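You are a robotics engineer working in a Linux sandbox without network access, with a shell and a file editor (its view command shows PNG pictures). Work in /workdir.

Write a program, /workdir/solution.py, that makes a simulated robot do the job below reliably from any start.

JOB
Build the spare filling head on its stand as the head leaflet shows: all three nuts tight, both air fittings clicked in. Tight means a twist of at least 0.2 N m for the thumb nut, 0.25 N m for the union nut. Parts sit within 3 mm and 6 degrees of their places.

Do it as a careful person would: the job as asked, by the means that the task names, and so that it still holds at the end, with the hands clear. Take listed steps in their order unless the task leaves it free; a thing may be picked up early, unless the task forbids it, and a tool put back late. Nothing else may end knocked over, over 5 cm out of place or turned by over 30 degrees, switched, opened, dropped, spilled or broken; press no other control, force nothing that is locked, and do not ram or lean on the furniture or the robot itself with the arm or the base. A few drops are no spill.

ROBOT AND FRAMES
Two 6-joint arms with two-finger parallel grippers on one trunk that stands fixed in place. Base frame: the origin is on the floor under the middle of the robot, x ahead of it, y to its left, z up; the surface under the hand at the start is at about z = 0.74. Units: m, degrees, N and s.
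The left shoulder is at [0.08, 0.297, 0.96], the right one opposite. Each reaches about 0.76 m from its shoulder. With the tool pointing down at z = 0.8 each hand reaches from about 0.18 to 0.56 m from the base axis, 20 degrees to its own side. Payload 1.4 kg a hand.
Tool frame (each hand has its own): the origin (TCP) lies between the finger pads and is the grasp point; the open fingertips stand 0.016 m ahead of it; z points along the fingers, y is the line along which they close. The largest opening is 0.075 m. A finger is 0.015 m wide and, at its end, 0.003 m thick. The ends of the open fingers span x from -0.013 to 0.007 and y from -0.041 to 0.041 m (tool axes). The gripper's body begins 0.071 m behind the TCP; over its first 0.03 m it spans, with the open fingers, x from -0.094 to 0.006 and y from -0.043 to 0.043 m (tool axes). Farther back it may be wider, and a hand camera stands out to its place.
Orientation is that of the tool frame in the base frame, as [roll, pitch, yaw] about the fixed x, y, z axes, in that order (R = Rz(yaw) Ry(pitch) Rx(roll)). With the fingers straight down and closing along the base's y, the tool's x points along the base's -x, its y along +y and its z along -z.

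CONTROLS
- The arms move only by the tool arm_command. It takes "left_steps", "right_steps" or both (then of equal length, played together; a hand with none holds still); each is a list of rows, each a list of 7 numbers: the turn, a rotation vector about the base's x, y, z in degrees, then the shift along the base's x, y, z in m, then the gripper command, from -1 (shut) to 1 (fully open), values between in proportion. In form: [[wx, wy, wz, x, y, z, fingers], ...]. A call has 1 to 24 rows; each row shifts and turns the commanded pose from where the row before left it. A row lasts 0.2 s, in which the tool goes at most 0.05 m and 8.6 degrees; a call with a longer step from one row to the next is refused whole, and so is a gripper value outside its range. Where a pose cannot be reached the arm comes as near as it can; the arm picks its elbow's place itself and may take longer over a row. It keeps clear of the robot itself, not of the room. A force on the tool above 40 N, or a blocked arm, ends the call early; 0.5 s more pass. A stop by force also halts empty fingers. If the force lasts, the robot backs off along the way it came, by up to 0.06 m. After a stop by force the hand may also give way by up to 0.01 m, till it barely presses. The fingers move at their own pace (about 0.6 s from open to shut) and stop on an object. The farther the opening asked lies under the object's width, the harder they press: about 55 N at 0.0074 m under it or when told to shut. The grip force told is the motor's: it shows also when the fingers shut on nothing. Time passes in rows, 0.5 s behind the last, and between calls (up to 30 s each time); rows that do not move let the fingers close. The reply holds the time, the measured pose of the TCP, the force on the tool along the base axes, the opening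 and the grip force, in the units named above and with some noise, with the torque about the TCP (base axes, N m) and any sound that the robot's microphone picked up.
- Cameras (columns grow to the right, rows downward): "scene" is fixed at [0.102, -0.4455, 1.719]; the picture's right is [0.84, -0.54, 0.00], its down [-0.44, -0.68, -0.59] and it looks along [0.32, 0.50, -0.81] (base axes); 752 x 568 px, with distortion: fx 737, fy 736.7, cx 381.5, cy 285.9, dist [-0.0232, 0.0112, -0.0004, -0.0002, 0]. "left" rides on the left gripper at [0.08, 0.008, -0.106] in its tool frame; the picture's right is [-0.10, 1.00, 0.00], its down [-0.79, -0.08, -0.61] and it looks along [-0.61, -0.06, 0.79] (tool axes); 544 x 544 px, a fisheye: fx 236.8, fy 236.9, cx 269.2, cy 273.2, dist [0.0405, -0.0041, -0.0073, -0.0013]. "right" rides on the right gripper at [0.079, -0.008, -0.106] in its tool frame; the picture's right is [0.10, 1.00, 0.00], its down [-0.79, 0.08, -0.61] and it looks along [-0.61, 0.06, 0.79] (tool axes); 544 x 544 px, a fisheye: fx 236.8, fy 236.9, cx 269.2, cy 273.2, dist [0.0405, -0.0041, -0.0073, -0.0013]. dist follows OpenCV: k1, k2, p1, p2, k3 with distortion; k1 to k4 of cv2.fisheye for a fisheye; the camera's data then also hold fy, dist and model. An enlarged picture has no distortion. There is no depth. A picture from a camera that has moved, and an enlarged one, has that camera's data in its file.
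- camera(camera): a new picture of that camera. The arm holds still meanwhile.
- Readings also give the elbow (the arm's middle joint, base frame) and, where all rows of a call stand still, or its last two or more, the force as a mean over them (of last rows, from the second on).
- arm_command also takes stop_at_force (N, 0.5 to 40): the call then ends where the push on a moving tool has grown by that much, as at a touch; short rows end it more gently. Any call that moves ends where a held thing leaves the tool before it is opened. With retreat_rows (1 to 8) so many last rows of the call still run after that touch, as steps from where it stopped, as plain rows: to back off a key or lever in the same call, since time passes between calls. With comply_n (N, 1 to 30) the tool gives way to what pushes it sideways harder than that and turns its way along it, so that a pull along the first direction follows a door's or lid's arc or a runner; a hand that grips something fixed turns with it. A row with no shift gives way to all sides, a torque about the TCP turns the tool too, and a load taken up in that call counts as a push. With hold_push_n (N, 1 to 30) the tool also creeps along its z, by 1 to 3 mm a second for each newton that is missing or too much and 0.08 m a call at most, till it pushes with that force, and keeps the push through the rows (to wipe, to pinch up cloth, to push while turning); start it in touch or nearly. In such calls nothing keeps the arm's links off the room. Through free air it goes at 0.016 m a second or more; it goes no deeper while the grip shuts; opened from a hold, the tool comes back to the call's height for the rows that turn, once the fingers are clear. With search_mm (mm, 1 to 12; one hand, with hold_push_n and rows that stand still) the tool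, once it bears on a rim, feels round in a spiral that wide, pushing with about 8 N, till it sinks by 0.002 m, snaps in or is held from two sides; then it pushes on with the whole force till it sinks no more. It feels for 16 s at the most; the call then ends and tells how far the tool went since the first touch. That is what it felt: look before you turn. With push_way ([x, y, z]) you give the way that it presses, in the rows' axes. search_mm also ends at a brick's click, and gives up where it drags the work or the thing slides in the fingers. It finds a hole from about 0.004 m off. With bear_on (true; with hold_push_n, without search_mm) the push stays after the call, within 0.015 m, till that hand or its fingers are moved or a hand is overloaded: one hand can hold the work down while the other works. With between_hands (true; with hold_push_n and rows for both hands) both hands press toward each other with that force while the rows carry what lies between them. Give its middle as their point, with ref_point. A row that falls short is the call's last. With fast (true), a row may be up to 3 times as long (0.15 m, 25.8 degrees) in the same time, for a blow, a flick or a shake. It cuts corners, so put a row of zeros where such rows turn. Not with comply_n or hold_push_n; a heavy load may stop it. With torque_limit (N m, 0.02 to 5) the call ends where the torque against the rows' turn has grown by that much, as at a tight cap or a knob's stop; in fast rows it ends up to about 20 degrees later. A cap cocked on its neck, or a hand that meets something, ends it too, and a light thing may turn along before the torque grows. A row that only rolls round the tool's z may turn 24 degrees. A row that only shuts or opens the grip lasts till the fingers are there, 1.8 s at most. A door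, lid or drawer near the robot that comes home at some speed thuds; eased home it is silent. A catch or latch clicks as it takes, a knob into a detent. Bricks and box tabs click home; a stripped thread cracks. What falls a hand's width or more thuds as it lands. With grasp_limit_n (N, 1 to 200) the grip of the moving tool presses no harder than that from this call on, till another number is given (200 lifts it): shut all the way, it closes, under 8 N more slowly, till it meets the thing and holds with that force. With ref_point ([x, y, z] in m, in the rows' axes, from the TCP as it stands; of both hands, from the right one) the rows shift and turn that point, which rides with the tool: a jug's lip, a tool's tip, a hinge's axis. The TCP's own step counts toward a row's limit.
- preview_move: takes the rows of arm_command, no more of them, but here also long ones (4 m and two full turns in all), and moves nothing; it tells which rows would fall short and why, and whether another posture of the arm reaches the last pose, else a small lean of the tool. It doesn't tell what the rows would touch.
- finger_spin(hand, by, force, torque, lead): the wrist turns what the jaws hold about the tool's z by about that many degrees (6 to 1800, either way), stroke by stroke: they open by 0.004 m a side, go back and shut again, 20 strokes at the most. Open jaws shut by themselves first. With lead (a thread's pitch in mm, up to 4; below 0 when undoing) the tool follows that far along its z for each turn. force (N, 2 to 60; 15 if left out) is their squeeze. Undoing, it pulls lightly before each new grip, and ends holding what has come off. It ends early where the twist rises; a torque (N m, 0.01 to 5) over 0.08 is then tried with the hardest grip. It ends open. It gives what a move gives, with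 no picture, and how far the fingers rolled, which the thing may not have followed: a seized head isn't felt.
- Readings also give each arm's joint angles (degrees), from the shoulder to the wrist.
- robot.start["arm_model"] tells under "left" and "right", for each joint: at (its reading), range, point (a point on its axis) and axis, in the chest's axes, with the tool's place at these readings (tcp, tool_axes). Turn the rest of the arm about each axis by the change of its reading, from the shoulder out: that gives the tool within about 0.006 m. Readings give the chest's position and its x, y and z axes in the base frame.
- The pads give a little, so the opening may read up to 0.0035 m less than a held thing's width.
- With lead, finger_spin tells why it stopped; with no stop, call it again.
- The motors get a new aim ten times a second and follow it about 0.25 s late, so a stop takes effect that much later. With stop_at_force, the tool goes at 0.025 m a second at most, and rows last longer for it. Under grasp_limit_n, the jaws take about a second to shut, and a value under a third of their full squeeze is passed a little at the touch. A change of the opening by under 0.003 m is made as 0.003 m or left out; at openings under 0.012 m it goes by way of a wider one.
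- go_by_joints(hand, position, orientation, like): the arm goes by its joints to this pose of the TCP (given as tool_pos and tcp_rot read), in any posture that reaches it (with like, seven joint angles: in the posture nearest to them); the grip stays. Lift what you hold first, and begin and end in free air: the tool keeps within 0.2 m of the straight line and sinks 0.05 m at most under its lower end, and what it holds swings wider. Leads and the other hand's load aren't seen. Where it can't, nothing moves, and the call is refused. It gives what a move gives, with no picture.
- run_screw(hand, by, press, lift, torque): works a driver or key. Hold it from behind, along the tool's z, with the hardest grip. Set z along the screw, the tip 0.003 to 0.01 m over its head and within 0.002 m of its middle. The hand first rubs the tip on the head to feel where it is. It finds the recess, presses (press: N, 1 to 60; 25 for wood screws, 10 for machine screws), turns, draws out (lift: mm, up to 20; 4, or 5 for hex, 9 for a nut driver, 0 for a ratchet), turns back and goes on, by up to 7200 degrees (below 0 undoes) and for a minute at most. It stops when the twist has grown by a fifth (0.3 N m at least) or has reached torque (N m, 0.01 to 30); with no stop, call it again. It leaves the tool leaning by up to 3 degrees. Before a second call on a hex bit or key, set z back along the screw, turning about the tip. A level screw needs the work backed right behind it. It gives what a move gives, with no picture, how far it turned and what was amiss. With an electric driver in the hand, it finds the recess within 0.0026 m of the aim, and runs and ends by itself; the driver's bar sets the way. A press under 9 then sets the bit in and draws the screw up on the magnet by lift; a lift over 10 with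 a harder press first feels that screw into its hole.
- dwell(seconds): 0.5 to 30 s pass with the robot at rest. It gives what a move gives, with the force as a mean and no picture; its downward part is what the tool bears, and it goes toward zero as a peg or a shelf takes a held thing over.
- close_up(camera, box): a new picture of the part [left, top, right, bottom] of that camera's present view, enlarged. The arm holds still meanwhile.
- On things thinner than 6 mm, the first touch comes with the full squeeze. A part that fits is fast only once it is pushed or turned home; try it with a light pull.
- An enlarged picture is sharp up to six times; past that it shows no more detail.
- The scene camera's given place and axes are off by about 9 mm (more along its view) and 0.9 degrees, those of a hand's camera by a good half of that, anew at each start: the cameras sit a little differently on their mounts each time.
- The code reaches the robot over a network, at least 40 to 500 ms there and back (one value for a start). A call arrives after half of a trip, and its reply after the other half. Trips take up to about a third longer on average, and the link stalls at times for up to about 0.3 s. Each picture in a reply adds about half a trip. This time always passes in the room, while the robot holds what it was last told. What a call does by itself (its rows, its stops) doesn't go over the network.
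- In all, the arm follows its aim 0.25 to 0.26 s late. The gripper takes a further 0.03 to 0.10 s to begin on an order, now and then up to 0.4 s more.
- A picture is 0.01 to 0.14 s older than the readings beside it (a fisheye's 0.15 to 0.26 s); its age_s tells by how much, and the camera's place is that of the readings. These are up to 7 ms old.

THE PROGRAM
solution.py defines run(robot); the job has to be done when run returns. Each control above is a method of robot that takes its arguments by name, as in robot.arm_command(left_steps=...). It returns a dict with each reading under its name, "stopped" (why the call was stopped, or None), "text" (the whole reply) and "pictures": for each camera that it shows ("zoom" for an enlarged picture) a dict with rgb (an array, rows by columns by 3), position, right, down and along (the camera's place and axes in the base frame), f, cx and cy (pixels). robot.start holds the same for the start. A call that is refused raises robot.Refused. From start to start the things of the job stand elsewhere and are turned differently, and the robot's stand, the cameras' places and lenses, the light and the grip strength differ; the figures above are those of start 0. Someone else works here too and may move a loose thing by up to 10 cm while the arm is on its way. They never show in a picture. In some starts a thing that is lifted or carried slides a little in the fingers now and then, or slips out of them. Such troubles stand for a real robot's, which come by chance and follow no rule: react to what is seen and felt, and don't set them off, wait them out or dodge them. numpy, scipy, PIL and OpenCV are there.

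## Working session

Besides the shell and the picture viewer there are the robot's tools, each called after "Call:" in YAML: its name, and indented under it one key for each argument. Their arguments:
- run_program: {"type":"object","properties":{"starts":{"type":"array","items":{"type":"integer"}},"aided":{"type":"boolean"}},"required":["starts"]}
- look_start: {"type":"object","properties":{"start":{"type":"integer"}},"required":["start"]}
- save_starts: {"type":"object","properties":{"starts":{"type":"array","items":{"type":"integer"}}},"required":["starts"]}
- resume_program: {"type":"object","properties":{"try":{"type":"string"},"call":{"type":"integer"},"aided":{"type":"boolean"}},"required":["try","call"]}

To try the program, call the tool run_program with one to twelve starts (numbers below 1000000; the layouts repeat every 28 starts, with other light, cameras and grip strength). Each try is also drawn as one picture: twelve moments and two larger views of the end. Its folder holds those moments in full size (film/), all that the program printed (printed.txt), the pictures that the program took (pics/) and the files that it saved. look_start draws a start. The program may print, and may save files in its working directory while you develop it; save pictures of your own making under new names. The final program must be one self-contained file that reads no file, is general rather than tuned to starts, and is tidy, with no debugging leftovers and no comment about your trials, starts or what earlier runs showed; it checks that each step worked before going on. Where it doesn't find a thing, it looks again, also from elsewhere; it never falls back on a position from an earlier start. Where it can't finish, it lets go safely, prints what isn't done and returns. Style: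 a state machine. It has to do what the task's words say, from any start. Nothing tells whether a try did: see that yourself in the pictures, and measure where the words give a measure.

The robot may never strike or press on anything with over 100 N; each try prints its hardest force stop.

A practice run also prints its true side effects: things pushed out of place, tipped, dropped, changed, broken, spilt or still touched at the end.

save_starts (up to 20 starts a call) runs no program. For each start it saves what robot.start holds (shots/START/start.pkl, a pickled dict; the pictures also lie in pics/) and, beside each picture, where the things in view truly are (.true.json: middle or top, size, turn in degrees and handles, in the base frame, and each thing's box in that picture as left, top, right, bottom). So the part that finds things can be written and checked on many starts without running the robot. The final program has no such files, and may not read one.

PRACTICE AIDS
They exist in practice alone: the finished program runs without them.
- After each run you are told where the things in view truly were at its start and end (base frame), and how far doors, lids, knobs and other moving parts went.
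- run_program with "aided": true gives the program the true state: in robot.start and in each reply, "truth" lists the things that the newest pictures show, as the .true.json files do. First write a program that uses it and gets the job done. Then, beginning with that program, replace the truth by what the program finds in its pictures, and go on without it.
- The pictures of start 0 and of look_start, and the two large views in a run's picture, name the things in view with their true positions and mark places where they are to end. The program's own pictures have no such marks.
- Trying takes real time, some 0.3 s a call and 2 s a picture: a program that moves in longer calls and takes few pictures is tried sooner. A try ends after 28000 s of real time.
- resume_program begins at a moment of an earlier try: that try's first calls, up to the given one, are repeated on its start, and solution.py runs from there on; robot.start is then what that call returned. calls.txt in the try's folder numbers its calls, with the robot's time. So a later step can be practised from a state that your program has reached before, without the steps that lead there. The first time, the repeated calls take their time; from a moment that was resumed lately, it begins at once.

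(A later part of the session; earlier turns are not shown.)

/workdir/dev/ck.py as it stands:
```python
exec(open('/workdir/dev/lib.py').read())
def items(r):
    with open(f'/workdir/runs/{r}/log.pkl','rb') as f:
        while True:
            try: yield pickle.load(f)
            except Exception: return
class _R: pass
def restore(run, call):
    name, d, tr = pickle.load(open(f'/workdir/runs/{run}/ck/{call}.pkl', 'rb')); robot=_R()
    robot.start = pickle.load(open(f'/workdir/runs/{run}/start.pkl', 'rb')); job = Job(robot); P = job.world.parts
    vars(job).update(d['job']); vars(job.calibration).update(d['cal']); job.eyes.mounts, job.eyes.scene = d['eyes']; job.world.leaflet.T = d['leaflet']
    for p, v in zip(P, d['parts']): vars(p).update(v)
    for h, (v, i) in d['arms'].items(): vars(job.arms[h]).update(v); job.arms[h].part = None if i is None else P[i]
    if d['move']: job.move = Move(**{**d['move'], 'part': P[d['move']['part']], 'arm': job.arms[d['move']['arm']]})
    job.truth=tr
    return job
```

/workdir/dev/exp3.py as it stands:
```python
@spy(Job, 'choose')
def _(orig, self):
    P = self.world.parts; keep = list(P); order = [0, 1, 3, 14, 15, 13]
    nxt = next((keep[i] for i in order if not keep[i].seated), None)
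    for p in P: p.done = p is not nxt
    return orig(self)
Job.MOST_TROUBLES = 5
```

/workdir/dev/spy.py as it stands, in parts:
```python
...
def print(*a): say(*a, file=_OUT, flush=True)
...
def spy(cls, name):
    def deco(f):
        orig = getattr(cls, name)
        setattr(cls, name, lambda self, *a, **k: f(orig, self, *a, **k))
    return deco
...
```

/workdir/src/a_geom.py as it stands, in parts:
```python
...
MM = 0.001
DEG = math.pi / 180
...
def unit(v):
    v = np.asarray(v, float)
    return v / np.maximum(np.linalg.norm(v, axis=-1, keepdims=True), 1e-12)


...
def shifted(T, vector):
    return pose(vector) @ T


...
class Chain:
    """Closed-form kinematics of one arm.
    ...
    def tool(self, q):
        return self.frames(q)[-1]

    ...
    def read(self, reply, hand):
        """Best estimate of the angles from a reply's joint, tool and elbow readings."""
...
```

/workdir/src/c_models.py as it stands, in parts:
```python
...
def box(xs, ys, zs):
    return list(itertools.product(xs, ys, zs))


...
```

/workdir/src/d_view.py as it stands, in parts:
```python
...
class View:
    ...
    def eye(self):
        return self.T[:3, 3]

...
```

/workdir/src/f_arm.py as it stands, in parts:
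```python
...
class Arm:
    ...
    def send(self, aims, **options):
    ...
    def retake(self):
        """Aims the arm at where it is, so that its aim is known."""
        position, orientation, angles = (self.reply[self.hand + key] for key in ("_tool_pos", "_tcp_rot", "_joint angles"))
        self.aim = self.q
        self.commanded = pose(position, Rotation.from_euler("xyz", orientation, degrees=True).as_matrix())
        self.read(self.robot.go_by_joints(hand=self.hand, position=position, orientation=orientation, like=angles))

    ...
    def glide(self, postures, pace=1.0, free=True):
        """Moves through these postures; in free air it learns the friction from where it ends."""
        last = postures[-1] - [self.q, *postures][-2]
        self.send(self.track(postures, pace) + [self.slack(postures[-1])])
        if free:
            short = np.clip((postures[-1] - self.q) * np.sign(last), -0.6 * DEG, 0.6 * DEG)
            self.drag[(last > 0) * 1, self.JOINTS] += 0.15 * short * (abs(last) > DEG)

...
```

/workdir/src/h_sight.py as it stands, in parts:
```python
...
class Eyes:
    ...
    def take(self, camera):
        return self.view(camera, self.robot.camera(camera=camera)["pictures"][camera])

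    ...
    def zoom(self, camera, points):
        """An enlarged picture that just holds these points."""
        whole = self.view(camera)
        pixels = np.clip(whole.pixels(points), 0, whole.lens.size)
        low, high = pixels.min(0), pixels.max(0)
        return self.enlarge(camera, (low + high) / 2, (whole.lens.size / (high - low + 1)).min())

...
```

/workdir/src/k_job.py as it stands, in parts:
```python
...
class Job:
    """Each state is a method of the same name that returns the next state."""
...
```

```bash
cd /workdir; cat dev/spy.py dev/spy_job.py dev/exp2.py dev/mk.sh
```

```text
# ---- dev instrumentation ----
import pickle, time, os, traceback
np.set_printoptions(precision=2, suppress=True, linewidth=220)
cv2.setNumThreads(1)
LOG = open('log.pkl', 'wb')
def dump(*item):
    pickle.dump(item, LOG); LOG.flush()
_OUT = open('dev.txt', 'w'); say = print
def print(*a): say(*a, file=_OUT, flush=True)
def slim(reply): return {k: v for k, v in reply.items() if k not in ('truth', 'pictures')}
def spy(cls, name):
    def deco(f):
        orig = getattr(cls, name)
        setattr(cls, name, lambda self, *a, **k: f(orig, self, *a, **k))
    return deco
@spy(Arm, 'send')
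def _(orig, self, aims, **k):
    import sys
    q0, aim0 = self.q, self.aim
    try: return orig(self, aims, **k)
    finally: dump('send', sys._getframe(2).f_code.co_name, self.hand, q0, aim0, np.array(aims), self.q, slim(self.reply), self.part and self.part.kind.name, k)
@spy(Arm, 'glide')
def _(orig, self, postures, *a, **k):
    q0 = self.q; d = self.drag.copy()
    orig(self, postures, *a, **k); dump('glide', self.hand, q0, np.array(postures), self.q, d, a, k, self.part and self.part.kind.name)
@spy(Arm, 'nudge')
def _(orig, self, step):
    q0 = self.q; d = self.kick.copy()
    orig(self, step); dump('nudge', self.hand, q0, step, self.q, d, self.part and self.part.kind.name)
@spy(Arm, 'settle')
def _(orig, self, goal, point, *a, **k):
    t0 = self.reply['t']; e0 = apply(goal, point) - apply(self.T, point)
    ok = orig(self, goal, point, *a, **k)
    print('   settle', self.hand, ok, e0 / MM, '->', (apply(goal, point) - apply(self.T, point)) / MM, gap(self.T, goal)[1] / DEG, '%.1fs' % (self.reply['t'] - t0)); return ok
def pack(v): return dict(png=cv2.imencode('.png', v.rgb)[1], lens=vars(v.lens), told=v.told, T=v.T, camera=v.camera)


def _overlay(view, bodies, others, size=400):
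    s = size / view.rgb.shape[0]; im = cv2.resize((255 * (view.rgb / 255) ** 0.8).astype(np.uint8), None, fx=s, fy=s, interpolation=cv2.INTER_AREA)
    for b, c in bodies:
        e = view.edges(b, others, 7)
        if len(e):
            p = np.rint((view.draw(b.T, e)[1] + 0.5) * s - 0.5).astype(int); im[p[:, 1].clip(0, im.shape[0] - 1), p[:, 0].clip(0, im.shape[1] - 1)] = c
    return im
_N = [0]; _CALLS = [0]; _TRUTH = {}
os.makedirs('ov', exist_ok=True)
def _save(job, views, part, tag):
    _N[0] += 1
    if views: cv2.imwrite('ov/%03d.jpg' % _N[0], np.hstack([_overlay(v, [(b, (255, 0, 255)) for b in job.world.fixed(part)] + [(part, (0, 255, 0))] * (part.T is not None), job.world.bodies()) for v in views])[..., ::-1], [cv2.IMWRITE_JPEG_QUALITY, 93, cv2.IMWRITE_JPEG_SAMPLING_FACTOR, cv2.IMWRITE_JPEG_SAMPLING_FACTOR_444])
    dump('views', [pack(v) for v in views], {h: (a.q, a.opening, a.frames()) for h, a in job.arms.items()}, tag, _N[0], job.world.parts.index(part), [(p.T, p.seated) for p in job.world.parts], job.world.leaflet.T)
    return '#%d' % _N[0]
class _Robot:
    def __init__(s, r): s._r = r; s.start = r.start; s.Refused = r.Refused
    def __getattr__(s, n):
        if n.startswith('_'): raise AttributeError(n)
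        def f(**k):
            _CALLS[0] += 1; r = getattr(s._r, n)(**k)
            if r.get('truth'): _TRUTH['now'] = r['truth']
            odd = {a: b for a, b in r.items() if not a.startswith(('left_', 'right_', 'chest', 'left joints', 'right joints')) and a not in ('t', 'text', 'pictures', 'truth') and not a.startswith(('stopped in', 'stops so')) and b}
            if odd: print('   !!', _CALLS[0], odd)
            if 't' in r: _TRUTH['t'] = r['t']
            return r
        return f
def _things():
    t = _TRUTH.get('now') or []
    return t['things'] if isinstance(t, dict) else t
def _true(job, part):
    if 'W' not in _TRUTH or part.T is None: return ''
    c = [(apply(_TRUTH['W'], t['centre']) - part.middle, t) for t in _things() if t['name'] == part.kind.name]
    if not c: return ''
    d, t = min(c, key=lambda x: norm(x[0])); return 'true-est %s tilt %s yaw %.0f foot %.0f' % ((d / MM).round(1), t['tilt'], t['yaw'], t['foot_top_z'][0] * 1000 - 740)
_LAST = {}
@spy(Match, 'fit')
def _(orig, self, *a):
    _LAST['match'] = orig(self, *a); return _LAST['match']
@spy(Part, 'adopt')
def _(orig, self, seen):
    _LAST['seen'] = seen; return orig(self, seen)
def _sup(m): return 'sup %.2f %.2f/%d' % (m.support, m.credit, m.count)
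@spy(Eyes, 'register')
def _(orig, self, views, *a):
    ok = orig(self, views, *a); m = _LAST['match']
    _LAST.setdefault('reg', []).append('%s%s %.2f/%d %.1fmm %.1f°' % (views[0].camera[0], '' if ok else '(NO)', m.support, m.count, norm(m.twist[:3]) / MM, norm(m.twist[3:]) / DEG)); return ok
@spy(Job, 'measure')
def _(orig, self, part, *a, **k):
    _LAST['reg'] = []
    try: return orig(self, part, *a, **k)
    finally:
        m = _LAST['seen']; d, w = gap(part.kind.nearest(part.seat, part.T), part.T)
        print('  measure', _save(self, m.views, part, 'measure'), '|'.join(_LAST['reg']), _sup(m), 'moved', m.twist[:3] / MM, m.twist[3:] / DEG, 'off', d / MM, w / DEG, _true(self, part))
@spy(Job, 'eye_on')
def _(orig, self, arm, part, *a):
    _LAST['seen'] = None; ok = orig(self, arm, part, *a); m = _LAST['seen']
    if m is None: print('  eye_on blind'); return ok
    print('  eye_on', _save(self, m.views, part, 'eye'), ok, _sup(m), m.twist[:3] / MM, m.twist[3:] / DEG, _true(self, part)); return ok
@spy(Arm, 'press')
def _(orig, self, postures, point, *a, **k):
    orig(self, postures, point, *a, **k); p = self.part
    print('   press', np.array(a[:1]), np.array(a[1:2]) / DEG, 'F', self.reply[self.hand + '_wrist_force'], *(('off', (p.T[:3, 3] - p.seat[:3, 3]) / MM, gap(p.kind.nearest(p.seat, p.T), p.T)[1] / DEG, _true(None, p)) if p else (apply(self.T, point) / MM,)))
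@spy(Arm, 'fingers')
def _(orig, self, *a):
    orig(self, *a); print('   fingers', np.array(a), '%.1f' % (self.opening / MM), self.reply[self.hand + '_grasp_force'])
@spy(Arm, 'stroke')
def _(orig, self, postures, *a, **k):
    r = np.nan
    try: r = orig(self, postures, *a, **k); return r
    finally: print('   stroke %s %.2f' % (self.hand[0], r), '%d/%d' % (abs(postures - self.q).sum(1).argmin(), len(postures) - 1), 'M', self.reply[self.hand + '_moment'][2], _true(_LAST['job'], _LAST['job'].part).split(']')[-1])
class _Pickler(pickle.Pickler):
    def persistent_id(self, o):
        if isinstance(o, _Robot): return 'robot'
        if isinstance(o, Kind): return 'k%d' % [s[0] for s in STEPS].index(o)
        if isinstance(o, Shape): return 's' + next(n for n, v in globals().items() if v is o)
        if isinstance(o, View): return 'none'
def _wrap_state(name):
    @spy(Job, name)
    def _(orig, self):
        m = self.move
        print(name.upper(), 'call', _CALLS[0], 't', _TRUTH.get('t'), 'cpu %.0f' % time.process_time(), *((m.part.kind.name, m.arm.hand, 'final' if m.final else 'stage %s' % (m.goal[:3, 3] / MM).round(), 'cost %.1f' % m.cost + 'T' * int(m.tight), 'tilt %.0f' % (math.acos(np.clip(-m.place[2, 2], -1, 1)) / DEG)) if name == 'reach' else ()))
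        os.makedirs('ck', exist_ok=True)
        with open('ck/%d.pkl' % _CALLS[0], 'wb') as f: _Pickler(f).dump((name, _flat(self), _TRUTH))
        return orig(self)
def _flat(job):
    P = job.world.parts; m = job.move
    return dict(job={k: v for k, v in vars(job).items() if isinstance(v, (int, float, bool, np.ndarray))},
                cal={k: v for k, v in vars(job.calibration).items() if k != 'chains'},
                arms={h: ({k: v for k, v in vars(a).items() if k not in ('robot', 'calibration', 'chain', 'part', 'reply', 'mate')}, a.part and P.index(a.part)) for h, a in job.arms.items()},
                eyes=(job.eyes.mounts, job.eyes.scene), leaflet=job.world.leaflet.T,
                parts=[{k: v for k, v in vars(p).items() if k not in ('kind', 'shape', 'host', 'drawn')} for p in P],
                move=m and {**vars(m), 'part': P.index(m.part), 'arm': m.arm.hand})
def _restore(robot, path):
    name, d, tr = pickle.load(open(path, 'rb')); _TRUTH.update(tr); now = robot.start
    robot.start = pickle.load(open(os.path.dirname(os.path.dirname(path)) + '/start.pkl', 'rb')); job = Job(robot); P = job.world.parts
    vars(job).update(d['job']); vars(job.calibration).update(d['cal']); job.eyes.mounts, job.eyes.scene = d['eyes']; job.world.leaflet.T = d['leaflet']
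    if '/024_' in path:
        c = job.calibration; h, q, seen, wh = c.sightings[-1]; c.state[4:] = np.concatenate([(np.r_[c.offsets[h], c.sag[h]] - c.USUAL[:2].ravel()).tolist() + (c.state[4:].reshape(2, 18)[i, 12:] * c.PRIOR[16:22]).tolist() for i, h in enumerate(HANDS)]) / (c.PRIOR[4:] + 1e-12)
    for p, v in zip(P, d['parts']): vars(p).update(v)
    for h, (v, i) in d['arms'].items(): vars(job.arms[h]).update(v); job.arms[h].part = None if i is None else P[i]; job.arms[h].commanded = v.get('commanded', job.arms[h].chain.tool(v['aim']))
    if d['move']: job.move = Move(**{**d['move'], 'part': P[d['move']['part']], 'arm': job.arms[d['move']['arm']]})
    for a in job.arms.values(): a.reply = now if 't' in now else a.reply
    _CALLS[0] = int(os.path.basename(path)[:-4]); return job, State['CHOOSE' if name == 'reach' else name.upper()]
def run(robot):
    robot = _Robot(robot)
    for st in State:
        if hasattr(Job, st.name.lower()): _wrap_state(st.name.lower())
    if robot.start.get('t') == 0:
        job, state = Job(robot), State.ORIENT
        _TRUTH['now'] = robot.start.get('truth')
        g = [t for t in _things() if 'gasket' in t['name']]
        if g: _TRUTH['W'] = inv(hinge(2, -90 * DEG, [*(np.round((np.array(g[0]['centre'][:2]) + [.145, .27]) / .05) * .05 + [.015, .02]), .74]))
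    else:
        job, state = _restore(robot, RESUME)
    pickle.dump(robot.start, open('start.pkl', 'wb'))
    _LAST['job'] = job
    try: job.run(state)
    except Exception: print(traceback.format_exc()); say(traceback.format_exc()[-200:])
    say('done', sum(p.done for p in job.world.parts), 'troubles', job.troubles, 'cpu %.0f' % time.process_time(), 'MB', __import__('resource').getrusage(0).ru_maxrss // 1024)
@spy(Finder, 'accept')
def _(orig, self, part, T):
    sc = self.template(part.kind).scores(self.charts, T[None])[0]; orig(self, part, T)
    _LAST.setdefault('acc', []).append('%s %d %s%s' % (part.kind.name.split()[-1], sc * 100, (part.middle / MM).round().astype(int).tolist(), '' if T[2, 2] > .995 else T[:3, 2].round(2).tolist()))
@spy(Finder, 'search')
def _(orig, self, *a):
    _LAST['acc'] = []; orig(self, *a); print('  reg', '|'.join(_LAST['reg'][-9:])); print('  found', len(self.charts), ' | '.join(_LAST['acc']), 'MISSING', [p.kind.name for p in self.world.parts if p.T is None])
@spy(Finder, 'chart')
def _(orig, self, views):
    orig(self, views)
    if len(views) > 1: dump('chart', [pack(v) for v in views], {h: (a.q, a.opening, a.frames()) for h, a in _LAST['job'].arms.items()}, _CALLS[0])
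@spy(Job, 'check')
def _(orig, self):
    p = self.part
    try: return orig(self)
    finally:
        m = _LAST.get('seen')
        if m is not None and p.T is not None:
            d, w = gap(p.kind.nearest(p.seat, p.T), p.T)
            print('  checked', _save(self, m.views, p, 'check'), p.kind.name, _sup(m), 'off', d / MM, w / DEG, _true(self, p))
        elif m is not None: print('  checked', _save(self, m.views, p, 'check'), p.kind.name, _sup(m), 'NOT SEEN')
Job.MOST_TROUBLES = 14
#!/bin/bash
# usage: mk.sh [extra files]; RES=runs/NNN_startS/ck/N.pkl
cd /workdir; cat src/*.py dev/spy.py dev/spy_job.py "$@" > solution.py; echo "RESUME='/workdir/$RES'" >> solution.py; python -c "compile(open('solution.py').read(),'s','exec')"
python dev/lint.py
```

```bash
cd /workdir; cat > /tmp/a.py <<'E'
exec(open('/workdir/dev/ck.py').read())
np.set_printoptions(precision=1,suppress=True,linewidth=200)
S=[i for i in items('032_start36') if i[0]=='send']
job=restore('032_start36',1155)
k=[n for n,i in enumerate(S) if i[7].get('stopped')]
print(k)
for n in k:
  for i in S[n-3:n+3]:
    ch=job.arms[i[2]].chain
    print(i[1],i[2],'t',i[7]['t'],'q0',i[3]/DEG,'aim0',i[4]/DEG,'->',i[6]/DEG, 'tool', ch.tool(i[6])[:3,3]/MM, i[7][i[2]+'_wrist_force'], i[7][i[2]+'_moment'])
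    if i is S[n]:
        for a in i[5]: print('     ',a/DEG,'bend',(a[2]+math.atan2(*Chain.FORE))/DEG, ch.tool(a)[:3,3]/MM)
        print(i[7])
print(job.arms['left'].chain.low/DEG, job.arms['left'].chain.high/DEG, math.atan2(*Chain.FORE)/DEG)
E
python /tmp/a.py
```

```text
[]
[-173.  -88.  -88.  -88.  -88. -118.] [148. 118.  85.  88.  88. 118.] 76.23921488820876
```

```bash
cd /workdir; sed -i "s/k=\[n for n,i in enumerate(S) if i\[7\].get('stopped')\]/k=[n for n,i in enumerate(S) if 1912<i[7]['t']<1915]/" /tmp/a.py; python /tmp/a.py
```

```text
[779]
relax left t 1902.9 q0 [-27.9  51.7 -40.9  70.4  -9.7  80.4] aim0 [-28.5  51.8 -40.1  72.6 -11.3  84.5] -> [-27.7  51.4 -40.5  69.9  -9.5  80.4] tool [518.8  76.2 893.9] [-3.4, 1.5, -0.3] [0.04, 0.16, 0.11]
fingers left t 1903.9 q0 [-27.7  51.4 -40.5  69.9  -9.5  80.4] aim0 [-27.9  51.5 -41.1  70.5  -9.8  80.4] -> [-27.7  51.5 -40.7  70.   -9.5  80.4] tool [519.3  76.4 894. ] [-3.0, 2.1, -1.4] [0.0, -0.03, 0.07]
glide left t 1906.6 q0 [-27.7  51.5 -40.7  70.   -9.5  80.4] aim0 [-27.9  51.5 -41.1  70.5  -9.8  80.4] -> [-27.7  53.4 -50.6  76.5  -9.4  80.4] tool [525.7  73.  923.1] [-0.8, 1.0, -1.3] [-0.07, -0.12, -0.06]
glide left t 1913.5 q0 [-27.7  53.4 -50.6  76.5  -9.4  80.4] aim0 [-27.7  52.5 -49.4  77.5  -9.6  80.4] -> [-25.8  69.2 -68.8  88.4  -8.6  58.5] tool [510.5  95.8 867.7] [0.6, -0.5, 0.0] [0.01, 0.05, -0.05]
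      [-27.7  55.3 -51.9  77.9  -9.5  80.4] bend 24.31547998421993 [523.2  74.1 912.5]
      [-27.7  55.6 -53.1  78.7  -9.5  80.4] bend 23.137078803586384 [523.4  74.  915.3]
      [-27.7  56.1 -55.5  80.4  -9.5  80.4] bend 20.78029058483167 [523.6  73.9 920.8]
      [-27.7  56.7 -57.8  82.1  -9.5  80.4] bend 18.42352110701965 [523.6  73.9 926.2]
      [-27.7  57.3 -60.2  83.8  -9.5  80.4] bend 16.06677021544081 [523.4  74.  931.6]
      [-28.4  53.7 -60.2  82.4  -8.2  78.8] bend 16.057758772298644 [527.   69.2 963.8]
      [-28.4  52.2 -57.8  81.6  -8.2  78.8] bend 18.41720869997691 [524.   70.4 966. ]
      [-28.5  50.7 -55.5  80.9  -8.2  78.7] bend 20.776548375892908 [520.9  71.8 968.1]
      [-28.5  49.1 -53.1  80.1  -8.2  78.7] bend 23.135777298650915 [517.6  73.2 970. ]
      [-28.5  47.6 -50.7  79.3  -8.2  78.7] bend 25.49489498901335 [514.1  74.7 971.8]
      [-28.6  46.  -48.4  78.5  -8.2  78.6] bend 27.85390098999677 [510.5  76.4 973.5]
      [-28.6  44.5 -46.   77.7  -8.2  78.6] bend 30.212794866963222 [506.7  78.1 975. ]
      [-28.6  43.  -43.7  76.9  -8.2  78.6] bend 32.57157620770727 [502.7  79.9 976.3]
      [-28.7  41.4 -41.3  76.1  -8.2  78.5] bend 34.930244622538396 [498.6  81.8 977.5]
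      [-28.7  39.9 -39.   75.3  -8.2  78.5] bend 37.288799744359046 [494.3  83.8 978.6]
      [-28.7  38.4 -36.6  74.5  -8.2  78.4] bend 39.647241228738054 [489.9  85.8 979.5]
      [-28.8  36.8 -34.2  73.8  -8.2  78.4] bend 42.00556875397954 [485.4  88.  980.2]
      [-28.8  35.3 -31.9  73.   -8.2  78.4] bend 44.36378202118728 [480.7  90.3 980.7]
      [-28.9  33.8 -29.5  72.2  -8.2  78.3] bend 46.72188075432455 [475.8  92.6 981.1]
      [-28.9  32.2 -27.2  71.4  -8.2  78.3] bend 49.0798647002693 [470.9  95.  981.3]
      [-28.9  30.7 -24.8  70.6  -8.2  78.3] bend 51.43773362886484 [465.8  97.5 981.4]
      [-29.   29.2 -22.4  69.8  -8.2  78.2] bend 53.7954873329659 [460.6 100.1 981.3]
      [-29.   27.6 -20.1  69.   -8.2  78.2] bend 56.15312562848004 [455.2 102.7 981. ]
      [-29.   26.1 -17.7  68.2  -8.2  78.2] bend 58.510648354404495 [449.8 105.4 980.5]
      [-29.1  24.6 -15.4  67.4  -8.2  78.1] bend 60.868055372858436 [444.2 108.2 979.9]
      [-29.1  23.1 -13.   66.6  -8.2  78.1] bend 63.22534656911044 [438.5 111.1 979. ]
      [-29.1  21.5 -10.7  65.9  -8.2  78. ] bend 65.58252185160164 [432.7 114.  978. ]
      [-29.2  20.   -8.3  65.1  -8.2  78. ] bend 67.93958115196389 [426.8 117.  976.9]
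      [-29.2  18.5  -5.9  64.3  -8.1  78. ] bend 70.29652442503345 [420.8 120.1 975.5]
      [-29.2  16.9  -3.6  63.5  -8.1  77.9] bend 72.65335164886014 [414.7 123.2 974. ]
      [-29.3  15.4  -1.2  62.7  -8.1  77.9] bend 75.01006282471158 [408.6 126.4 972.2]
      [-29.3  13.9   1.1  61.9  -8.1  77.9] bend 77.36665797707312 [402.3 129.6 970.3]
      [-29.4  12.4   3.5  61.1  -8.1  77.8] bend 79.72313715364277 [396.  132.9 968.2]
      [-29.4  10.8   5.8  60.3  -8.1  77.8] bend 82.07950042532173 [389.5 136.3 966. ]
      [-29.4   9.3   8.2  59.5  -8.1  77.8] bend 84.43574788620028 [383.  139.7 963.5]
      [-29.5   7.8  10.6  58.8  -8.1  77.7] bend 86.79187965353874 [376.5 143.1 960.9]
      [-29.5   6.2  12.9  58.   -8.1  77.7] bend 89.14789586774434 [369.9 146.6 958.1]
      [-29.5   4.7  15.3  57.2  -8.1  77.6] bend 91.50379669234286 [363.2 150.1 955.1]
      [-29.6   3.8  16.7  56.7  -8.1  77.6] bend 92.9172818767617 [359.2 152.3 953.2]
      [-29.6   3.5  17.1  56.5  -8.1  77.6] bend 93.38843439613282 [357.8 153.  952.6]
      [-29.6   3.4  17.3  56.5  -8.1  77.6] bend 93.50622180691438 [357.5 153.2 952.4]
      [-28.9   4.8  16.5  58.1  -9.4  79.2] bend 92.71530516998241 [355.9 154.5 947.8]
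{'stopped': None, 'text': 't: 1913.5\nleft_tool_pos: [0.5106, 0.0957, 0.8677]\nleft_tcp_rot: [-176.5, 8.0, 95.9]\nleft_wrist_force: [0.6, -0.5, 0.0]\nleft_moment: [0.01, 0.05, -0.05]\nleft_opening: 0.075\nleft_grasp_force: 0.0\nleft_joint angles: [25.8, 69.2, 0.0, 21.2, 88.4, 81.4, -58.5]\nleft_elbow: [0.2998, 0.1843, 1.0541]\nright_tool_pos: [0.0621, -0.4296, 1.0033]\nright_tcp_rot: [-179.7, 19.9, 92.0]\nright_wrist_force: [0.1, 0.0, -0.5]\nright_moment: [-0.01, -0.01, 0.01]\nright_opening: 0.0695\nright_grasp_force: 0.2\nright_joint angles: [-88.8, -40.0, 0.0, 124.8, 75.2, 90.0, -0.8]\nright_elbow: [0.057, -0.1501, 1.1621]\nchest position: [0.0002, 0.0001, 0.9601]\nchest axes: [[1.0, 0.0, -0.0001], [0.0, 1.0, 0.0], [0.0001, 0.0, 1.0]]\nstops so far: 1, the hardest at 234 N', 't': 1913.5, 'left_tool_pos': [0.5106, 0.0957, 0.8677], 'left_tcp_rot': [-176.5, 8.0, 95.9], 'left_wrist_force': [0.6, -0.5, 0.0], 'left_moment': [0.01, 0.05, -0.05], 'left_opening': 0.075, 'left_grasp_force': 0.0, 'left_joint angles': [25.8, 69.2, 0.0, 21.2, 88.4, 81.4, -58.5], 'left_elbow': [0.2998, 0.1843, 1.0541], 'right_tool_pos': [0.0621, -0.4296, 1.0033], 'right_tcp_rot': [-179.7, 19.9, 92.0], 'right_wrist_force': [0.1, 0.0, -0.5], 'right_moment': [-0.01, -0.01, 0.01], 'right_opening': 0.0695, 'right_grasp_force': 0.2, 'right_joint angles': [-88.8, -40.0, 0.0, 124.8, 75.2, 90.0, -0.8], 'right_elbow': [0.057, -0.1501, 1.1621], 'chest position': [0.0002, 0.0001, 0.9601], 'chest axes': [[1.0, 0.0, -0.0001], [0.0, 1.0, 0.0], [0.0001, 0.0, 1.0]], 'stops so far': '1, the hardest at 234 N'}
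glide left t 1928.6 q0 [-25.8  69.2 -68.8  88.4  -8.6  58.5] aim0 [-25.6  74.9 -77.8  92.   -8.   57.5] -> [ 87.8 -40.4  34.7  74.9   0.6  -0.6] tool [  63.7  430.8 1004.9] [0.1, 0.0, 0.9] [-0.03, 0.02, 0.01]
glide left t 1936.2 q0 [ 87.8 -40.4  34.7  74.9   0.6  -0.6] aim0 [ 88.  -40.1  34.8  75.1   0.    0. ] -> [12.1  8.3  3.5 45.3  2.3  1.5] tool [ 453.   392.4 1004.3] [-1.5, -1.7, -2.1] [0.09, 0.02, 0.01]
[-173.  -88.  -88.  -88.  -88. -118.] [148. 118.  85.  88.  88. 118.] 76.23921488820876
```

```bash
cd /workdir; cat src/e_calib.py; cat > /tmp/a.py <<'E'
exec(open('/workdir/dev/ck.py').read())
S=[i for i in items('032_start36') if i[0]=='send']
i=[i for n,i in enumerate(S) if 1912<i[7]['t']<1915][0]
open('/workdir/dev/exp3.py','w').write('AIMS=np.array(%r)\nAIM0=np.array(%r)\n'%(i[5][:12].round(5).tolist(),i[4].round(5).tolist())+'''
def _run(self, state=None):
    np.set_printoptions(precision=1)
    for arm in self.arms.values():
        arm.retake(); arm.glide([arm.FOLDED, arm.park])
    arm=self.arms['left']; sw=np.eye(6)[0]*115*DEG
    for drift in (0,1.5,3,4,5,7):
        arm.glide([AIM0+sw])
        T=arm.commanded; out=unit((T[:3,3]-arm.chain.foot)*[1,1,0])
        arm.commanded=shifted(T,-out*drift*MM)
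        for aims in ([AIM0],AIMS[:5],AIMS[5:6],AIMS[6:7],AIMS[7:],[AIMS[4],AIM0],AIMS):
            t=arm.reply['t']
            try: arm.send(np.array(aims)+sw)
            except Stop as e: say(e)
            say(drift,'aim',(aims[-1]+sw)/DEG,'q',arm.q/DEG,arm.reply['left_wrist_force'],'%.1f'%(arm.reply['t']-t))
        try: arm.glide([arm.park])
        except Stop as e: say(e)
        arm.retake()
Job.run=_run
''')
E
python /tmp/a.py; dev/mk.sh dev/exp3.py
```

```text
# --------------------------------------------------------------------------
# Where the arms truly are, learnt from every picture of the bench
# --------------------------------------------------------------------------

def carry(offset):
    """Turns a twist about a point into the same twist about that point plus offset."""
    A = np.eye(6)
    A[:3, 3:] = np.cross(np.eye(3), offset).T
    return A


def root(covariance):
    """Twists, one a row, that span this covariance."""
    values, vectors = np.linalg.eigh(covariance)
    return (vectors * np.sqrt(np.maximum(values, 0))).T


class Calibration:
    """Estimates the base's place at the bench and, for each arm, the joints' offsets and sag."""
    BASE = [20 * MM, 20 * MM, 1.5 * MM, 1.5 * DEG]
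    ARM = [*np.array([1.6, 0.4, 0.5, 3, 3, 3.5, 0, 0.4, 0.4, 0.4, 0.5, 0]) * DEG, *[MM] * 3, *[0.4 * DEG] * 3]
    USUAL = np.array([[0, -0.75, 0.6, 0, 0, 0], [0, 2.2, -0.1, 0.5, 0, 0], [0] * 6]) * DEG
    PRIOR = np.array(BASE + ARM + ARM)
    SCATTER = np.diag([0.6 * MM] * 3 + [0.15 * DEG] * 3) ** 2

    def __init__(self, chains, base):
        self.chains = chains
        self.begin(base)

    def begin(self, base):
        self.first_base, self.sightings, self.covariance = base, [], np.eye(len(self.PRIOR))
        self.adopt(np.zeros(len(self.PRIOR)))

    def adopt(self, state):
        self.state, values = state, state * self.PRIOR
        self.base = pose(values[:3], rot(EZ * values[3])) @ self.first_base
        arms = dict(zip(HANDS, self.USUAL + values[4:].reshape(2, 3, 6)))
        self.offsets = {hand: arm[0] for hand, arm in arms.items()}
        self.sag = {hand: arm[1] for hand, arm in arms.items()}
        self.flange = {hand: motion(arm[2], np.zeros(3)) for hand, arm in arms.items()}

    @staticmethod
    def levers(q):
        upper, fore, slope = np.moveaxis(np.cumsum(q[..., 1:4], -1), -1, 0)
        elbow = np.cos(fore - 14 * DEG) + 0.4 * np.cos(slope) - 1
        return np.stack([0 * upper, 0.26 * (np.sin(upper) + elbow), elbow, np.cos(slope),
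                         np.sin(q[..., 4]) * np.sin(slope), 0 * upper], -1)

    def error(self, hand, q):
        return self.offsets[hand] + self.sag[hand] * self.levers(q)

    def frames(self, hand, q):
        *links, tool = self.chains[hand].frames(q + self.error(hand, q))
        return [self.base @ frame for frame in (*links, tool @ self.flange[hand])]

    def jacobian(self, hand, q):
        J = self.chains[hand].jacobian(q + self.error(hand, q))
        return np.vstack([self.base[:3, :3] @ J[:3], self.base[:3, :3] @ J[3:]])

    def solve(self, hand, T):
        true = self.chains[hand].solve(inv(self.base) @ T @ inv(self.flange[hand]))
        return true - self.error(hand, true - self.offsets[hand])

    def rates(self, hand, q):
        """The tool's pose, and how it moves with the state."""
        T, J = self.frames(hand, q)[-1], self.jacobian(hand, q)
        arm = np.hstack([J, J * self.levers(q), np.kron(np.eye(2), T[:3, :3])])
        arms = [arm * (side == hand) for side in HANDS]
        return T, np.hstack([carry(T[:3, 3])[:, [0, 1, 2, 5]], *arms]) * self.PRIOR

    def doubt(self, hand, q):
        """Covariance of the tool's pose."""
        A = self.rates(hand, q)[1]
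        return A @ self.covariance @ A.T + self.SCATTER

    def learn(self, hand, q, seen, information):
        """Takes in that the tool was seen at this pose, with this information about its twist."""
        covariance = np.linalg.inv(information + np.eye(6)) + self.SCATTER
        self.sightings = self.sightings[:20] + self.sightings[20:][-50:]
        self.sightings.append((hand, q, seen, root(np.linalg.inv(covariance))))
        for turn in range(3 if len(self.sightings) < 20 else 1):
            normal, pull = np.eye(len(self.state)), -self.state
            for side, angles, tool, whiten in self.sightings:
                T, A = self.rates(side, angles)
                A, miss = whiten @ A, whiten @ np.concatenate(gap(T, tool))
                expected = np.eye(6) + (turn == 0) * A @ self.covariance @ A.T
                trust = 1 / (1 + miss @ np.linalg.solve(expected, miss) / 20)
                normal, pull = normal + trust * A.T @ A, pull + trust * A.T @ miss
            self.covariance = np.linalg.inv(normal)
            self.adopt(self.state + self.covariance @ pull)
```

Call:
run_program:
  starts: [36]
  aided: true

```text
start 36: the program ran to its end; ended at 142 s after 66 calls; force stops 0; side effects: none; picture: runs/033_start36/film.png
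truly, at the start (base frame, m): drip dish middle [0.463, -0.292, 0.749], turned 163.0 degrees; buffer middle [0.37, 0.473, 0.746], turned 81.0 degrees; buffer middle [0.399, -0.099, 0.746], turned 70.0 degrees; carrier plate middle [0.302, 0.119, 0.748], turned -92.0 degrees; valve body middle [0.549, -0.183, 0.779], turned 84.0 degrees; nozzle liner middle [0.483, 0.192, 0.799], turned 51.0 degrees; valve stem middle [0.298, 0.322, 0.789], turned 29.0 degrees; valve spring middle [0.47, -0.101, 0.753], turned 79.0 degrees; valve gasket middle [0.352, -0.173, 0.75], turned -100.0 degrees; air cylinder middle [0.376, -0.269, 0.764], turned -3.0 degrees; cap gripper middle [0.387, 0.134, 0.78], turned -145.0 degrees; photo eye middle [0.349, 0.514, 0.763], turned -149.0 degrees; thumb nut middle [0.472, -0.031, 0.75], turned 54.0 degrees; thumb nut middle [0.5, 0.269, 0.75], turned 119.0 degrees; union nut middle [0.569, -0.077, 0.757], turned 165.0 degrees; blue air fitting middle [0.647, 0.375, 0.748], turned 80.0 degrees
truly, at the end (base frame, m): drip dish middle [0.463, -0.292, 0.749], turned 163.0 degrees; buffer middle [0.37, 0.473, 0.746], turned 81.0 degrees; buffer middle [0.399, -0.099, 0.746], turned 70.0 degrees; carrier plate middle [0.302, 0.119, 0.748], turned -92.0 degrees; valve body middle [0.549, -0.183, 0.779], turned 84.0 degrees; nozzle liner middle [0.483, 0.192, 0.799], turned 51.0 degrees; valve stem middle [0.298, 0.322, 0.789], turned 29.0 degrees; valve spring middle [0.47, -0.101, 0.753], turned 79.0 degrees; valve gasket middle [0.352, -0.173, 0.75], turned -100.0 degrees; air cylinder middle [0.376, -0.269, 0.764], turned -3.0 degrees; cap gripper middle [0.387, 0.134, 0.78], turned -145.0 degrees; photo eye middle [0.349, 0.514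, 0.763], turned -149.0 degrees; thumb nut middle [0.472, -0.031, 0.75], turned 54.0 degrees; thumb nut middle [0.5, 0.269, 0.75], turned 119.0 degrees; union nut middle [0.569, -0.077, 0.757], turned 165.0 degrees; blue air fitting middle [0.647, 0.375, 0.748], turned 80.0 degrees
.7 -48.9  80.   -9.4  79.6] [-0.5, 10.7, 2.5] 1.6
3 aim [ 87.3  52.5 -49.4  77.5  -9.6  80.4] q [ 87.   53.9 -52.2  80.3  -9.4  79.7] [0.5, 3.0, 0.8] 1.0
3 aim [ 86.4  44.5 -46.   77.7  -8.2  78.6] q [ 86.7  47.8 -48.8  80.   -9.3  79.4] [-0.3, 9.0, 2.7] 3.0
4 aim [ 87.3  52.5 -49.4  77.5  -9.6  80.4] q [ 86.8  53.2 -52.2  78.7  -9.4  80. ] [-0.3, -8.1, -1.9] 0.8
4 aim [ 87.3  57.3 -60.2  83.8  -9.5  80.4] q [ 86.9  59.  -65.5  84.6  -9.4  79.9] [-0.5, -6.9, -0.8] 1.5
4 aim [ 86.6  53.7 -60.2  82.4  -8.2  78.8] q [ 86.6  58.6 -65.3  84.4  -9.4  79.8] [-1.0, 6.9, 0.6] 0.8
4 aim [ 86.6  52.2 -57.8  81.6  -8.2  78.8] q [ 86.6  56.3 -62.   84.5  -9.4  79.7] [0.4, 7.9, 1.9] 0.8
4 aim [ 86.4  44.5 -46.   77.7  -8.2  78.6] q [ 86.6  48.3 -49.5  80.2  -9.4  79.6] [0.4, 8.8, 2.9] 1.6
4 aim [ 87.3  52.5 -49.4  77.5  -9.6  80.4] q [ 86.9  53.5 -52.1  79.8  -9.4  79.7] [1.4, 3.9, 2.7] 1.1
4 aim [ 86.4  44.5 -46.   77.7  -8.2  78.6] q [ 86.7  48.4 -50.2  80.7  -9.3  79.4] [0.4, 9.7, 3.0] 2.9
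5 aim [ 87.3  52.5 -49.4  77.5  -9.6  80.4] q [ 87.   53.2 -52.7  77.8  -9.5  80.5] [0.2, -9.3, -2.3] 0.8
5 aim [ 87.3  57.3 -60.2  83.8  -9.5  80.4] q [ 87.1  60.9 -67.8  84.6  -9.5  80.4] [0.2, 2.3, 0.3] 1.6
5 aim [ 86.6  53.7 -60.2  82.4  -8.2  78.8] q [ 86.8  60.6 -68.9  84.4  -9.4  79.8] [-0.2, 0.2, -0.8] 0.7
5 aim [ 86.6  52.2 -57.8  81.6  -8.2  78.8] q [ 86.7  58.4 -65.8  84.4  -9.2  79.6] [0.8, 7.1, 0.8] 0.9
5 aim [ 86.4  44.5 -46.   77.7  -8.2  78.6] q [ 86.7  48.1 -49.1  79.9  -9.2  79.4] [-0.4, 8.5, 2.7] 1.5
5 aim [ 87.3  52.5 -49.4  77.5  -9.6  80.4] q [ 87.   55.4 -54.1  81.2  -9.2  79.5] [-0.3, 3.6, 1.9] 1.0
5 aim [ 86.4  44.5 -46.   77.7  -8.2  78.6] q [ 86.7  48.8 -50.8  80.9  -9.1  79.4] [-0.7, 9.3, 2.6] 3.0
7 aim [ 87.3  52.5 -49.4  77.5  -9.6  80.4] q [ 87.   53.5 -53.3  77.9  -9.7  80.3] [-0.1, -9.3, -2.9] 0.8
7 aim [ 87.3  57.3 -60.2  83.8  -9.5  80.4] q [ 87.   60.8 -69.3  84.7  -9.7  80.2] [0.0, -5.6, -2.2] 1.6
7 aim [ 86.6  53.7 -60.2  82.4  -8.2  78.8] q [ 86.8  61.  -72.   84.7  -9.5  79.8] [-0.3, -1.4, -1.9] 0.9
7 aim [ 86.6  52.2 -57.8  81.6  -8.2  78.8] q [ 86.8  60.7 -71.1  84.5  -9.2  79.7] [-1.2, 4.2, -0.1] 1.0
7 aim [ 86.4  44.5 -46.   77.7  -8.2  78.6] q [ 86.7  49.2 -51.   80.5  -9.2  79.4] [-0.2, 9.4, 2.3] 1.6
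7 aim [ 87.3  52.5 -49.4  77.5  -9.6  80.4] q [ 87.1  57.2 -57.   82.6  -9.2  79.7] [0.8, 4.8, 1.4] 0.9
7 aim [ 86.4  44.5 -46.   77.7  -8.2  78.6] q [ 86.7  49.9 -52.6  82.   -9.2  79.6] [-0.5, 8.9, 3.2] 3.0
done 0 troubles 0 cpu 1 MB 110
```

```bash
cd /workdir; cat runs/033_start36/printed.txt | head -24; cat runs/033_start36/dev.txt | head; ls runs/032_start36/ runs/032_start36/film; ls runs/032_start36/pics | tail -80 | head -30
```

```text
0 aim [ 87.3  52.5 -49.4  77.5  -9.6  80.4] q [ 87.   52.9 -50.5  78.2  -9.7  80. ] [0.2, 4.8, 1.7] 0.8
0 aim [ 87.3  57.3 -60.2  83.8  -9.5  80.4] q [ 86.9  55.9 -59.1  82.2  -9.6  80. ] [-0.3, -5.4, -1.9] 1.5
0 aim [ 86.6  53.7 -60.2  82.4  -8.2  78.8] q [ 86.6  55.7 -59.6  82.6  -9.5  79.8] [0.1, -1.5, -2.3] 0.8
0 aim [ 86.6  52.2 -57.8  81.6  -8.2  78.8] q [ 86.6  54.1 -58.   82.6  -9.5  79.7] [-0.5, 8.5, 2.8] 0.8
0 aim [ 86.4  44.5 -46.   77.7  -8.2  78.6] q [ 86.6  46.4 -46.5  79.   -9.5  79.6] [0.4, 9.5, 1.6] 1.6
0 aim [ 87.3  52.5 -49.4  77.5  -9.6  80.4] q [ 87.   52.8 -50.   79.2  -9.5  79.7] [-0.9, 3.5, 1.5] 1.0
0 aim [ 86.4  44.5 -46.   77.7  -8.2  78.6] q [ 86.6  46.6 -46.5  78.7  -9.2  79.4] [0.9, 8.8, 2.7] 3.0
1.5 aim [ 87.3  52.5 -49.4  77.5  -9.6  80.4] q [ 86.9  53.2 -51.   78.1  -9.5  80.1] [0.3, -1.4, -0.7] 0.8
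1.5 aim [ 87.3  57.3 -60.2  83.8  -9.5  80.4] q [ 86.9  57.4 -62.5  83.8  -9.5  80.1] [1.3, -8.0, -2.0] 1.6
1.5 aim [ 86.6  53.7 -60.2  82.4  -8.2  78.8] q [ 86.6  55.8 -59.8  83.5  -9.4  79.6] [-0.9, 4.5, -1.0] 0.7
1.5 aim [ 86.6  52.2 -57.8  81.6  -8.2  78.8] q [ 86.5  54.6 -59.1  83.2  -9.3  79.5] [-0.4, 3.6, 0.1] 0.9
1.5 aim [ 86.4  44.5 -46.   77.7  -8.2  78.6] q [ 86.6  47.2 -47.6  79.3  -9.3  79.4] [-0.1, 9.8, 3.1] 1.6
1.5 aim [ 87.3  52.5 -49.4  77.5  -9.6  80.4] q [ 87.   53.5 -51.   79.6  -9.3  79.5] [1.7, 3.0, 1.7] 1.0
1.5 aim [ 86.4  44.5 -46.   77.7  -8.2  78.6] q [ 86.7  46.8 -47.2  79.1  -9.3  79.5] [0.4, 9.6, 3.2] 2.9
3 aim [ 87.3  52.5 -49.4  77.5  -9.6  80.4] q [ 87.   53.  -50.7  77.8  -9.7  80.1] [0.3, -6.5, -1.9] 0.8
3 aim [ 87.3  57.3 -60.2  83.8  -9.5  80.4] q [ 87.   59.1 -65.8  84.7  -9.6  80.1] [0.0, 0.8, 1.0] 1.8
3 aim [ 86.6  53.7 -60.2  82.4  -8.2  78.8] q [ 86.6  58.5 -64.3  84.4  -9.5  79.8] [-0.8, 7.4, 0.2] 0.8
3 aim [ 86.6  52.2 -57.8  81.6  -8.2  78.8] q [ 86.6  56.6 -62.4  84.4  -9.5  79.7] [0.0, 7.1, 0.8] 0.9
3 aim [ 86.4  44.5 -46.   77.7  -8.2  78.6] q [ 86.7  47.7 -48.9  80.   -9.4  79.6] [-0.5, 10.7, 2.5] 1.6
3 aim [ 87.3  52.5 -49.4  77.5  -9.6  80.4] q [ 87.   53.9 -52.2  80.3  -9.4  79.7] [0.5, 3.0, 0.8] 1.0
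3 aim [ 86.4  44.5 -46.   77.7  -8.2  78.6] q [ 86.7  47.8 -48.8  80.   -9.3  79.4] [-0.3, 9.0, 2.7] 3.0
4 aim [ 87.3  52.5 -49.4  77.5  -9.6  80.4] q [ 86.8  53.2 -52.2  78.7  -9.4  80. ] [-0.3, -8.1, -1.9] 0.8
4 aim [ 87.3  57.3 -60.2  83.8  -9.5  80.4] q [ 86.9  59.  -65.5  84.6  -9.4  79.9] [-0.5, -6.9, -0.8] 1.5
4 aim [ 86.6  53.7 -60.2  82.4  -8.2  78.8] q [ 86.6  58.6 -65.3  84.4  -9.4  79.8] [-1.0, 6.9, 0.6] 0.8
runs/032_start36/:
calls.txt
ck
dev.txt
film
film.png
log.pkl
ov
pics
printed.txt
solution.py
start.pkl

runs/032_start36/film:
00_0s.png
01_82s.png
02_226s.png
03_388s.png
04_642s.png
05_973s.png
06_1307s.png
07_1630s.png
08_1880s.png
09_2031s.png
10_2236s.png
11_2496s.png
879_zoom.json
879_zoom.png
880_zoom.json
880_zoom.png
883_zoom.json
883_zoom.png
884_zoom.json
884_zoom.png
891_zoom.json
891_zoom.png
892_zoom.json
892_zoom.png
897_left.json
897_left.png
898_scene.json
898_scene.png
899_zoom.json
899_zoom.png
906_zoom.json
906_zoom.png
907_zoom.json
907_zoom.png
908_zoom.json
908_zoom.png
910_left.json
910_left.png
911_scene.json
911_scene.png
912_zoom.json
912_zoom.png
```

```bash
cd /workdir; head -2 dev/exp3.py > /tmp/h; cat /tmp/h - > dev/exp4.py <<'E'
def _run(self, state=None):
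    np.set_printoptions(precision=1)
    arm=self.arms['left']
    def pic(n):
        cv2.imwrite('x%d.png'%n, np.hstack([self.eyes.zoom('scene', arm.T[:3,3]+np.array(box((-.1,.1),(-.1,.1),(-.08,.3)))).rgb[:544], self.eyes.take('left').rgb])[...,::-1])
    @spy(Arm,'retake')
    def _(orig,self): say(self.reply['text']); pic(9); raise SystemExit
    for n,aims in enumerate(PLAN):
        t=arm.reply.get('t',0)
        try: arm.send(np.array(aims))
        except SystemExit: return
        say('aim',(aims[-1])/DEG,'q',arm.q/DEG,arm.reply['left_wrist_force'],'%.1f'%(arm.reply['t']-t))
        pic(n)
Job.run=_run
PLAN=[AIMS[:12]]
E
RES=runs/032_start36/ck/1155.pkl dev/mk.sh dev/exp4.py
```

```text
(no output)
```

Call:
resume_program:
  try: "032_start36"
  call: 1155
  aided: true

```text
start 36: the program ran to its end; ended at 1909 s after 3 calls; force stops 1, the hardest at 42 N; side effects: valve cylinder is still touched; picture: runs/034_start36/film.png
truly, at the start (base frame, m): drip dish middle [0.463, -0.292, 0.749], turned 163.0 degrees; buffer middle [0.37, 0.473, 0.746], turned 81.0 degrees; buffer middle [0.399, -0.099, 0.746], turned 70.0 degrees; carrier plate middle [0.302, 0.119, 0.748], turned -92.0 degrees; valve body middle [0.549, -0.183, 0.779], turned 84.0 degrees; nozzle liner middle [0.483, 0.192, 0.799], turned 51.0 degrees; valve stem middle [0.298, 0.322, 0.789], turned 29.0 degrees; valve spring middle [0.47, -0.101, 0.753], turned 79.0 degrees; valve gasket middle [0.352, -0.173, 0.75], turned -100.0 degrees; air cylinder middle [0.376, -0.269, 0.764], turned -3.0 degrees; cap gripper middle [0.387, 0.134, 0.78], turned -145.0 degrees; photo eye middle [0.349, 0.514, 0.763], turned -149.0 degrees; thumb nut middle [0.472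, -0.031, 0.75], turned 54.0 degrees; thumb nut middle [0.5, 0.269, 0.75], turned 119.0 degrees; union nut middle [0.569, -0.077, 0.757], turned 165.0 degrees; blue air fitting middle [0.647, 0.375, 0.748], turned 80.0 degrees
truly, at the end (base frame, m): drip dish middle [0.514, 0.085, 0.757], turned -89.0 degrees; carrier plate middle [0.515, 0.12, 0.838], turned -90.0 degrees; valve body middle [0.515, 0.085, 0.824], turned 90.0 degrees; air cylinder middle [0.515, 0.085, 0.893], turned 29.0 degrees; cap gripper middle [0.387, 0.134, 0.78], turned -145.0 degrees; photo eye middle [0.349, 0.514, 0.763], turned -149.0 degrees; thumb nut middle [0.515, 0.235, 0.85], turned 1.0 degrees; thumb nut middle [0.515, 0.005, 0.85], turned 96.0 degrees; union nut middle [0.515, 0.085, 0.871], turned 164.0 degrees; blue air fitting middle [0.647, 0.375, 0.748], turned 80.0 degrees; head leaflet middle [0.774, 0.082, 0.873], turned -104.0 degrees; tap plunger middle [0.375, -0.465, 0.758], turned -90.0 degrees; tap body middle [0.375, -0.537, 0.774], turned 0.0 degrees
t: 1908.5
left_tool_pos: [0.5406, 0.0692, 0.9243]
left_tcp_rot: [168.4, 11.5, 75.1]
left_wrist_force: [3.7, -3.1, 3.1]
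left_moment: [-0.2, -0.38, 0.0]
left_opening: 0.075
left_grasp_force: 0.9
left_joint angles: [27.6, 55.9, 0.0, 34.9, 75.2, 81.6, -75.1]
left_elbow: [0.2711, 0.1889, 1.1079]
right_tool_pos: [0.0619, -0.4298, 1.0032]
right_tcp_rot: [-179.7, 19.9, 92.0]
right_wrist_force: [-0.3, -0.5, -0.7]
right_moment: [-0.03, 0.03, -0.02]
right_opening: 0.0695
right_grasp_force: 0.0
right_joint angles: [-88.8, -40.0, 0.0, 124.8, 75.2, 90.0, -0.8]
right_elbow: [0.057, -0.151, 1.1619]
left joints allow a turn about the tool's z of: [40.0, -10.0]
chest position: [-0.0002, 0.0001, 0.9599]
chest axes: [[1.0, -0.0001, 0.0002], [0.0001, 1.0, 0.0], [-0.0002, 0.0, 1.0]]
stops so far: 1, the hardest at 42 N
stopped in row 6 (left hand): the force on the tool passed its limit at 42 N (the readings are from after the stop); the commanded pose is now the measured one
done 13 troubles 3 cpu 2 MB 110
```

View /workdir/runs/034_start36/x9.png

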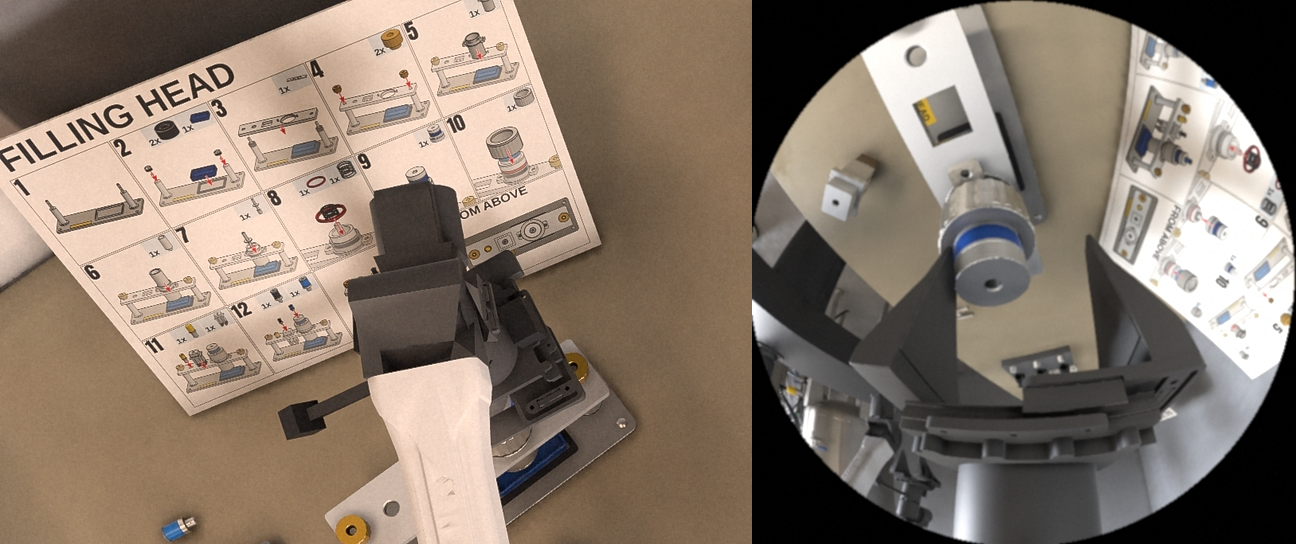

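```bash
cd /workdir; ls runs/034_start36/film
```

```text
00_0s.png
01_65s.png
02_112s.png
03_200s.png
04_322s.png
05_447s.png
06_686s.png
07_895s.png
08_1106s.png
09_1363s.png
10_1592s.png
11_1909s.png
```

```bash
cd /workdir; sed -i 's/^PLAN=.*/PLAN=[[AIM0]]+[[a] for a in AIMS[:8]]/' dev/exp4.py; sed -i "s/say('aim',(aims\[-1\])\/DEG,'q',arm.q\/DEG,/say('aim',(aims[-1])\/DEG,'q',arm.q\/DEG,arm.reply['left_tool_pos'],arm.reply['left_moment'],/" dev/exp4.py;  RES=runs/032_start36/ck/1155.pkl dev/mk.sh dev/exp4.py
```

```text
(no output)
```

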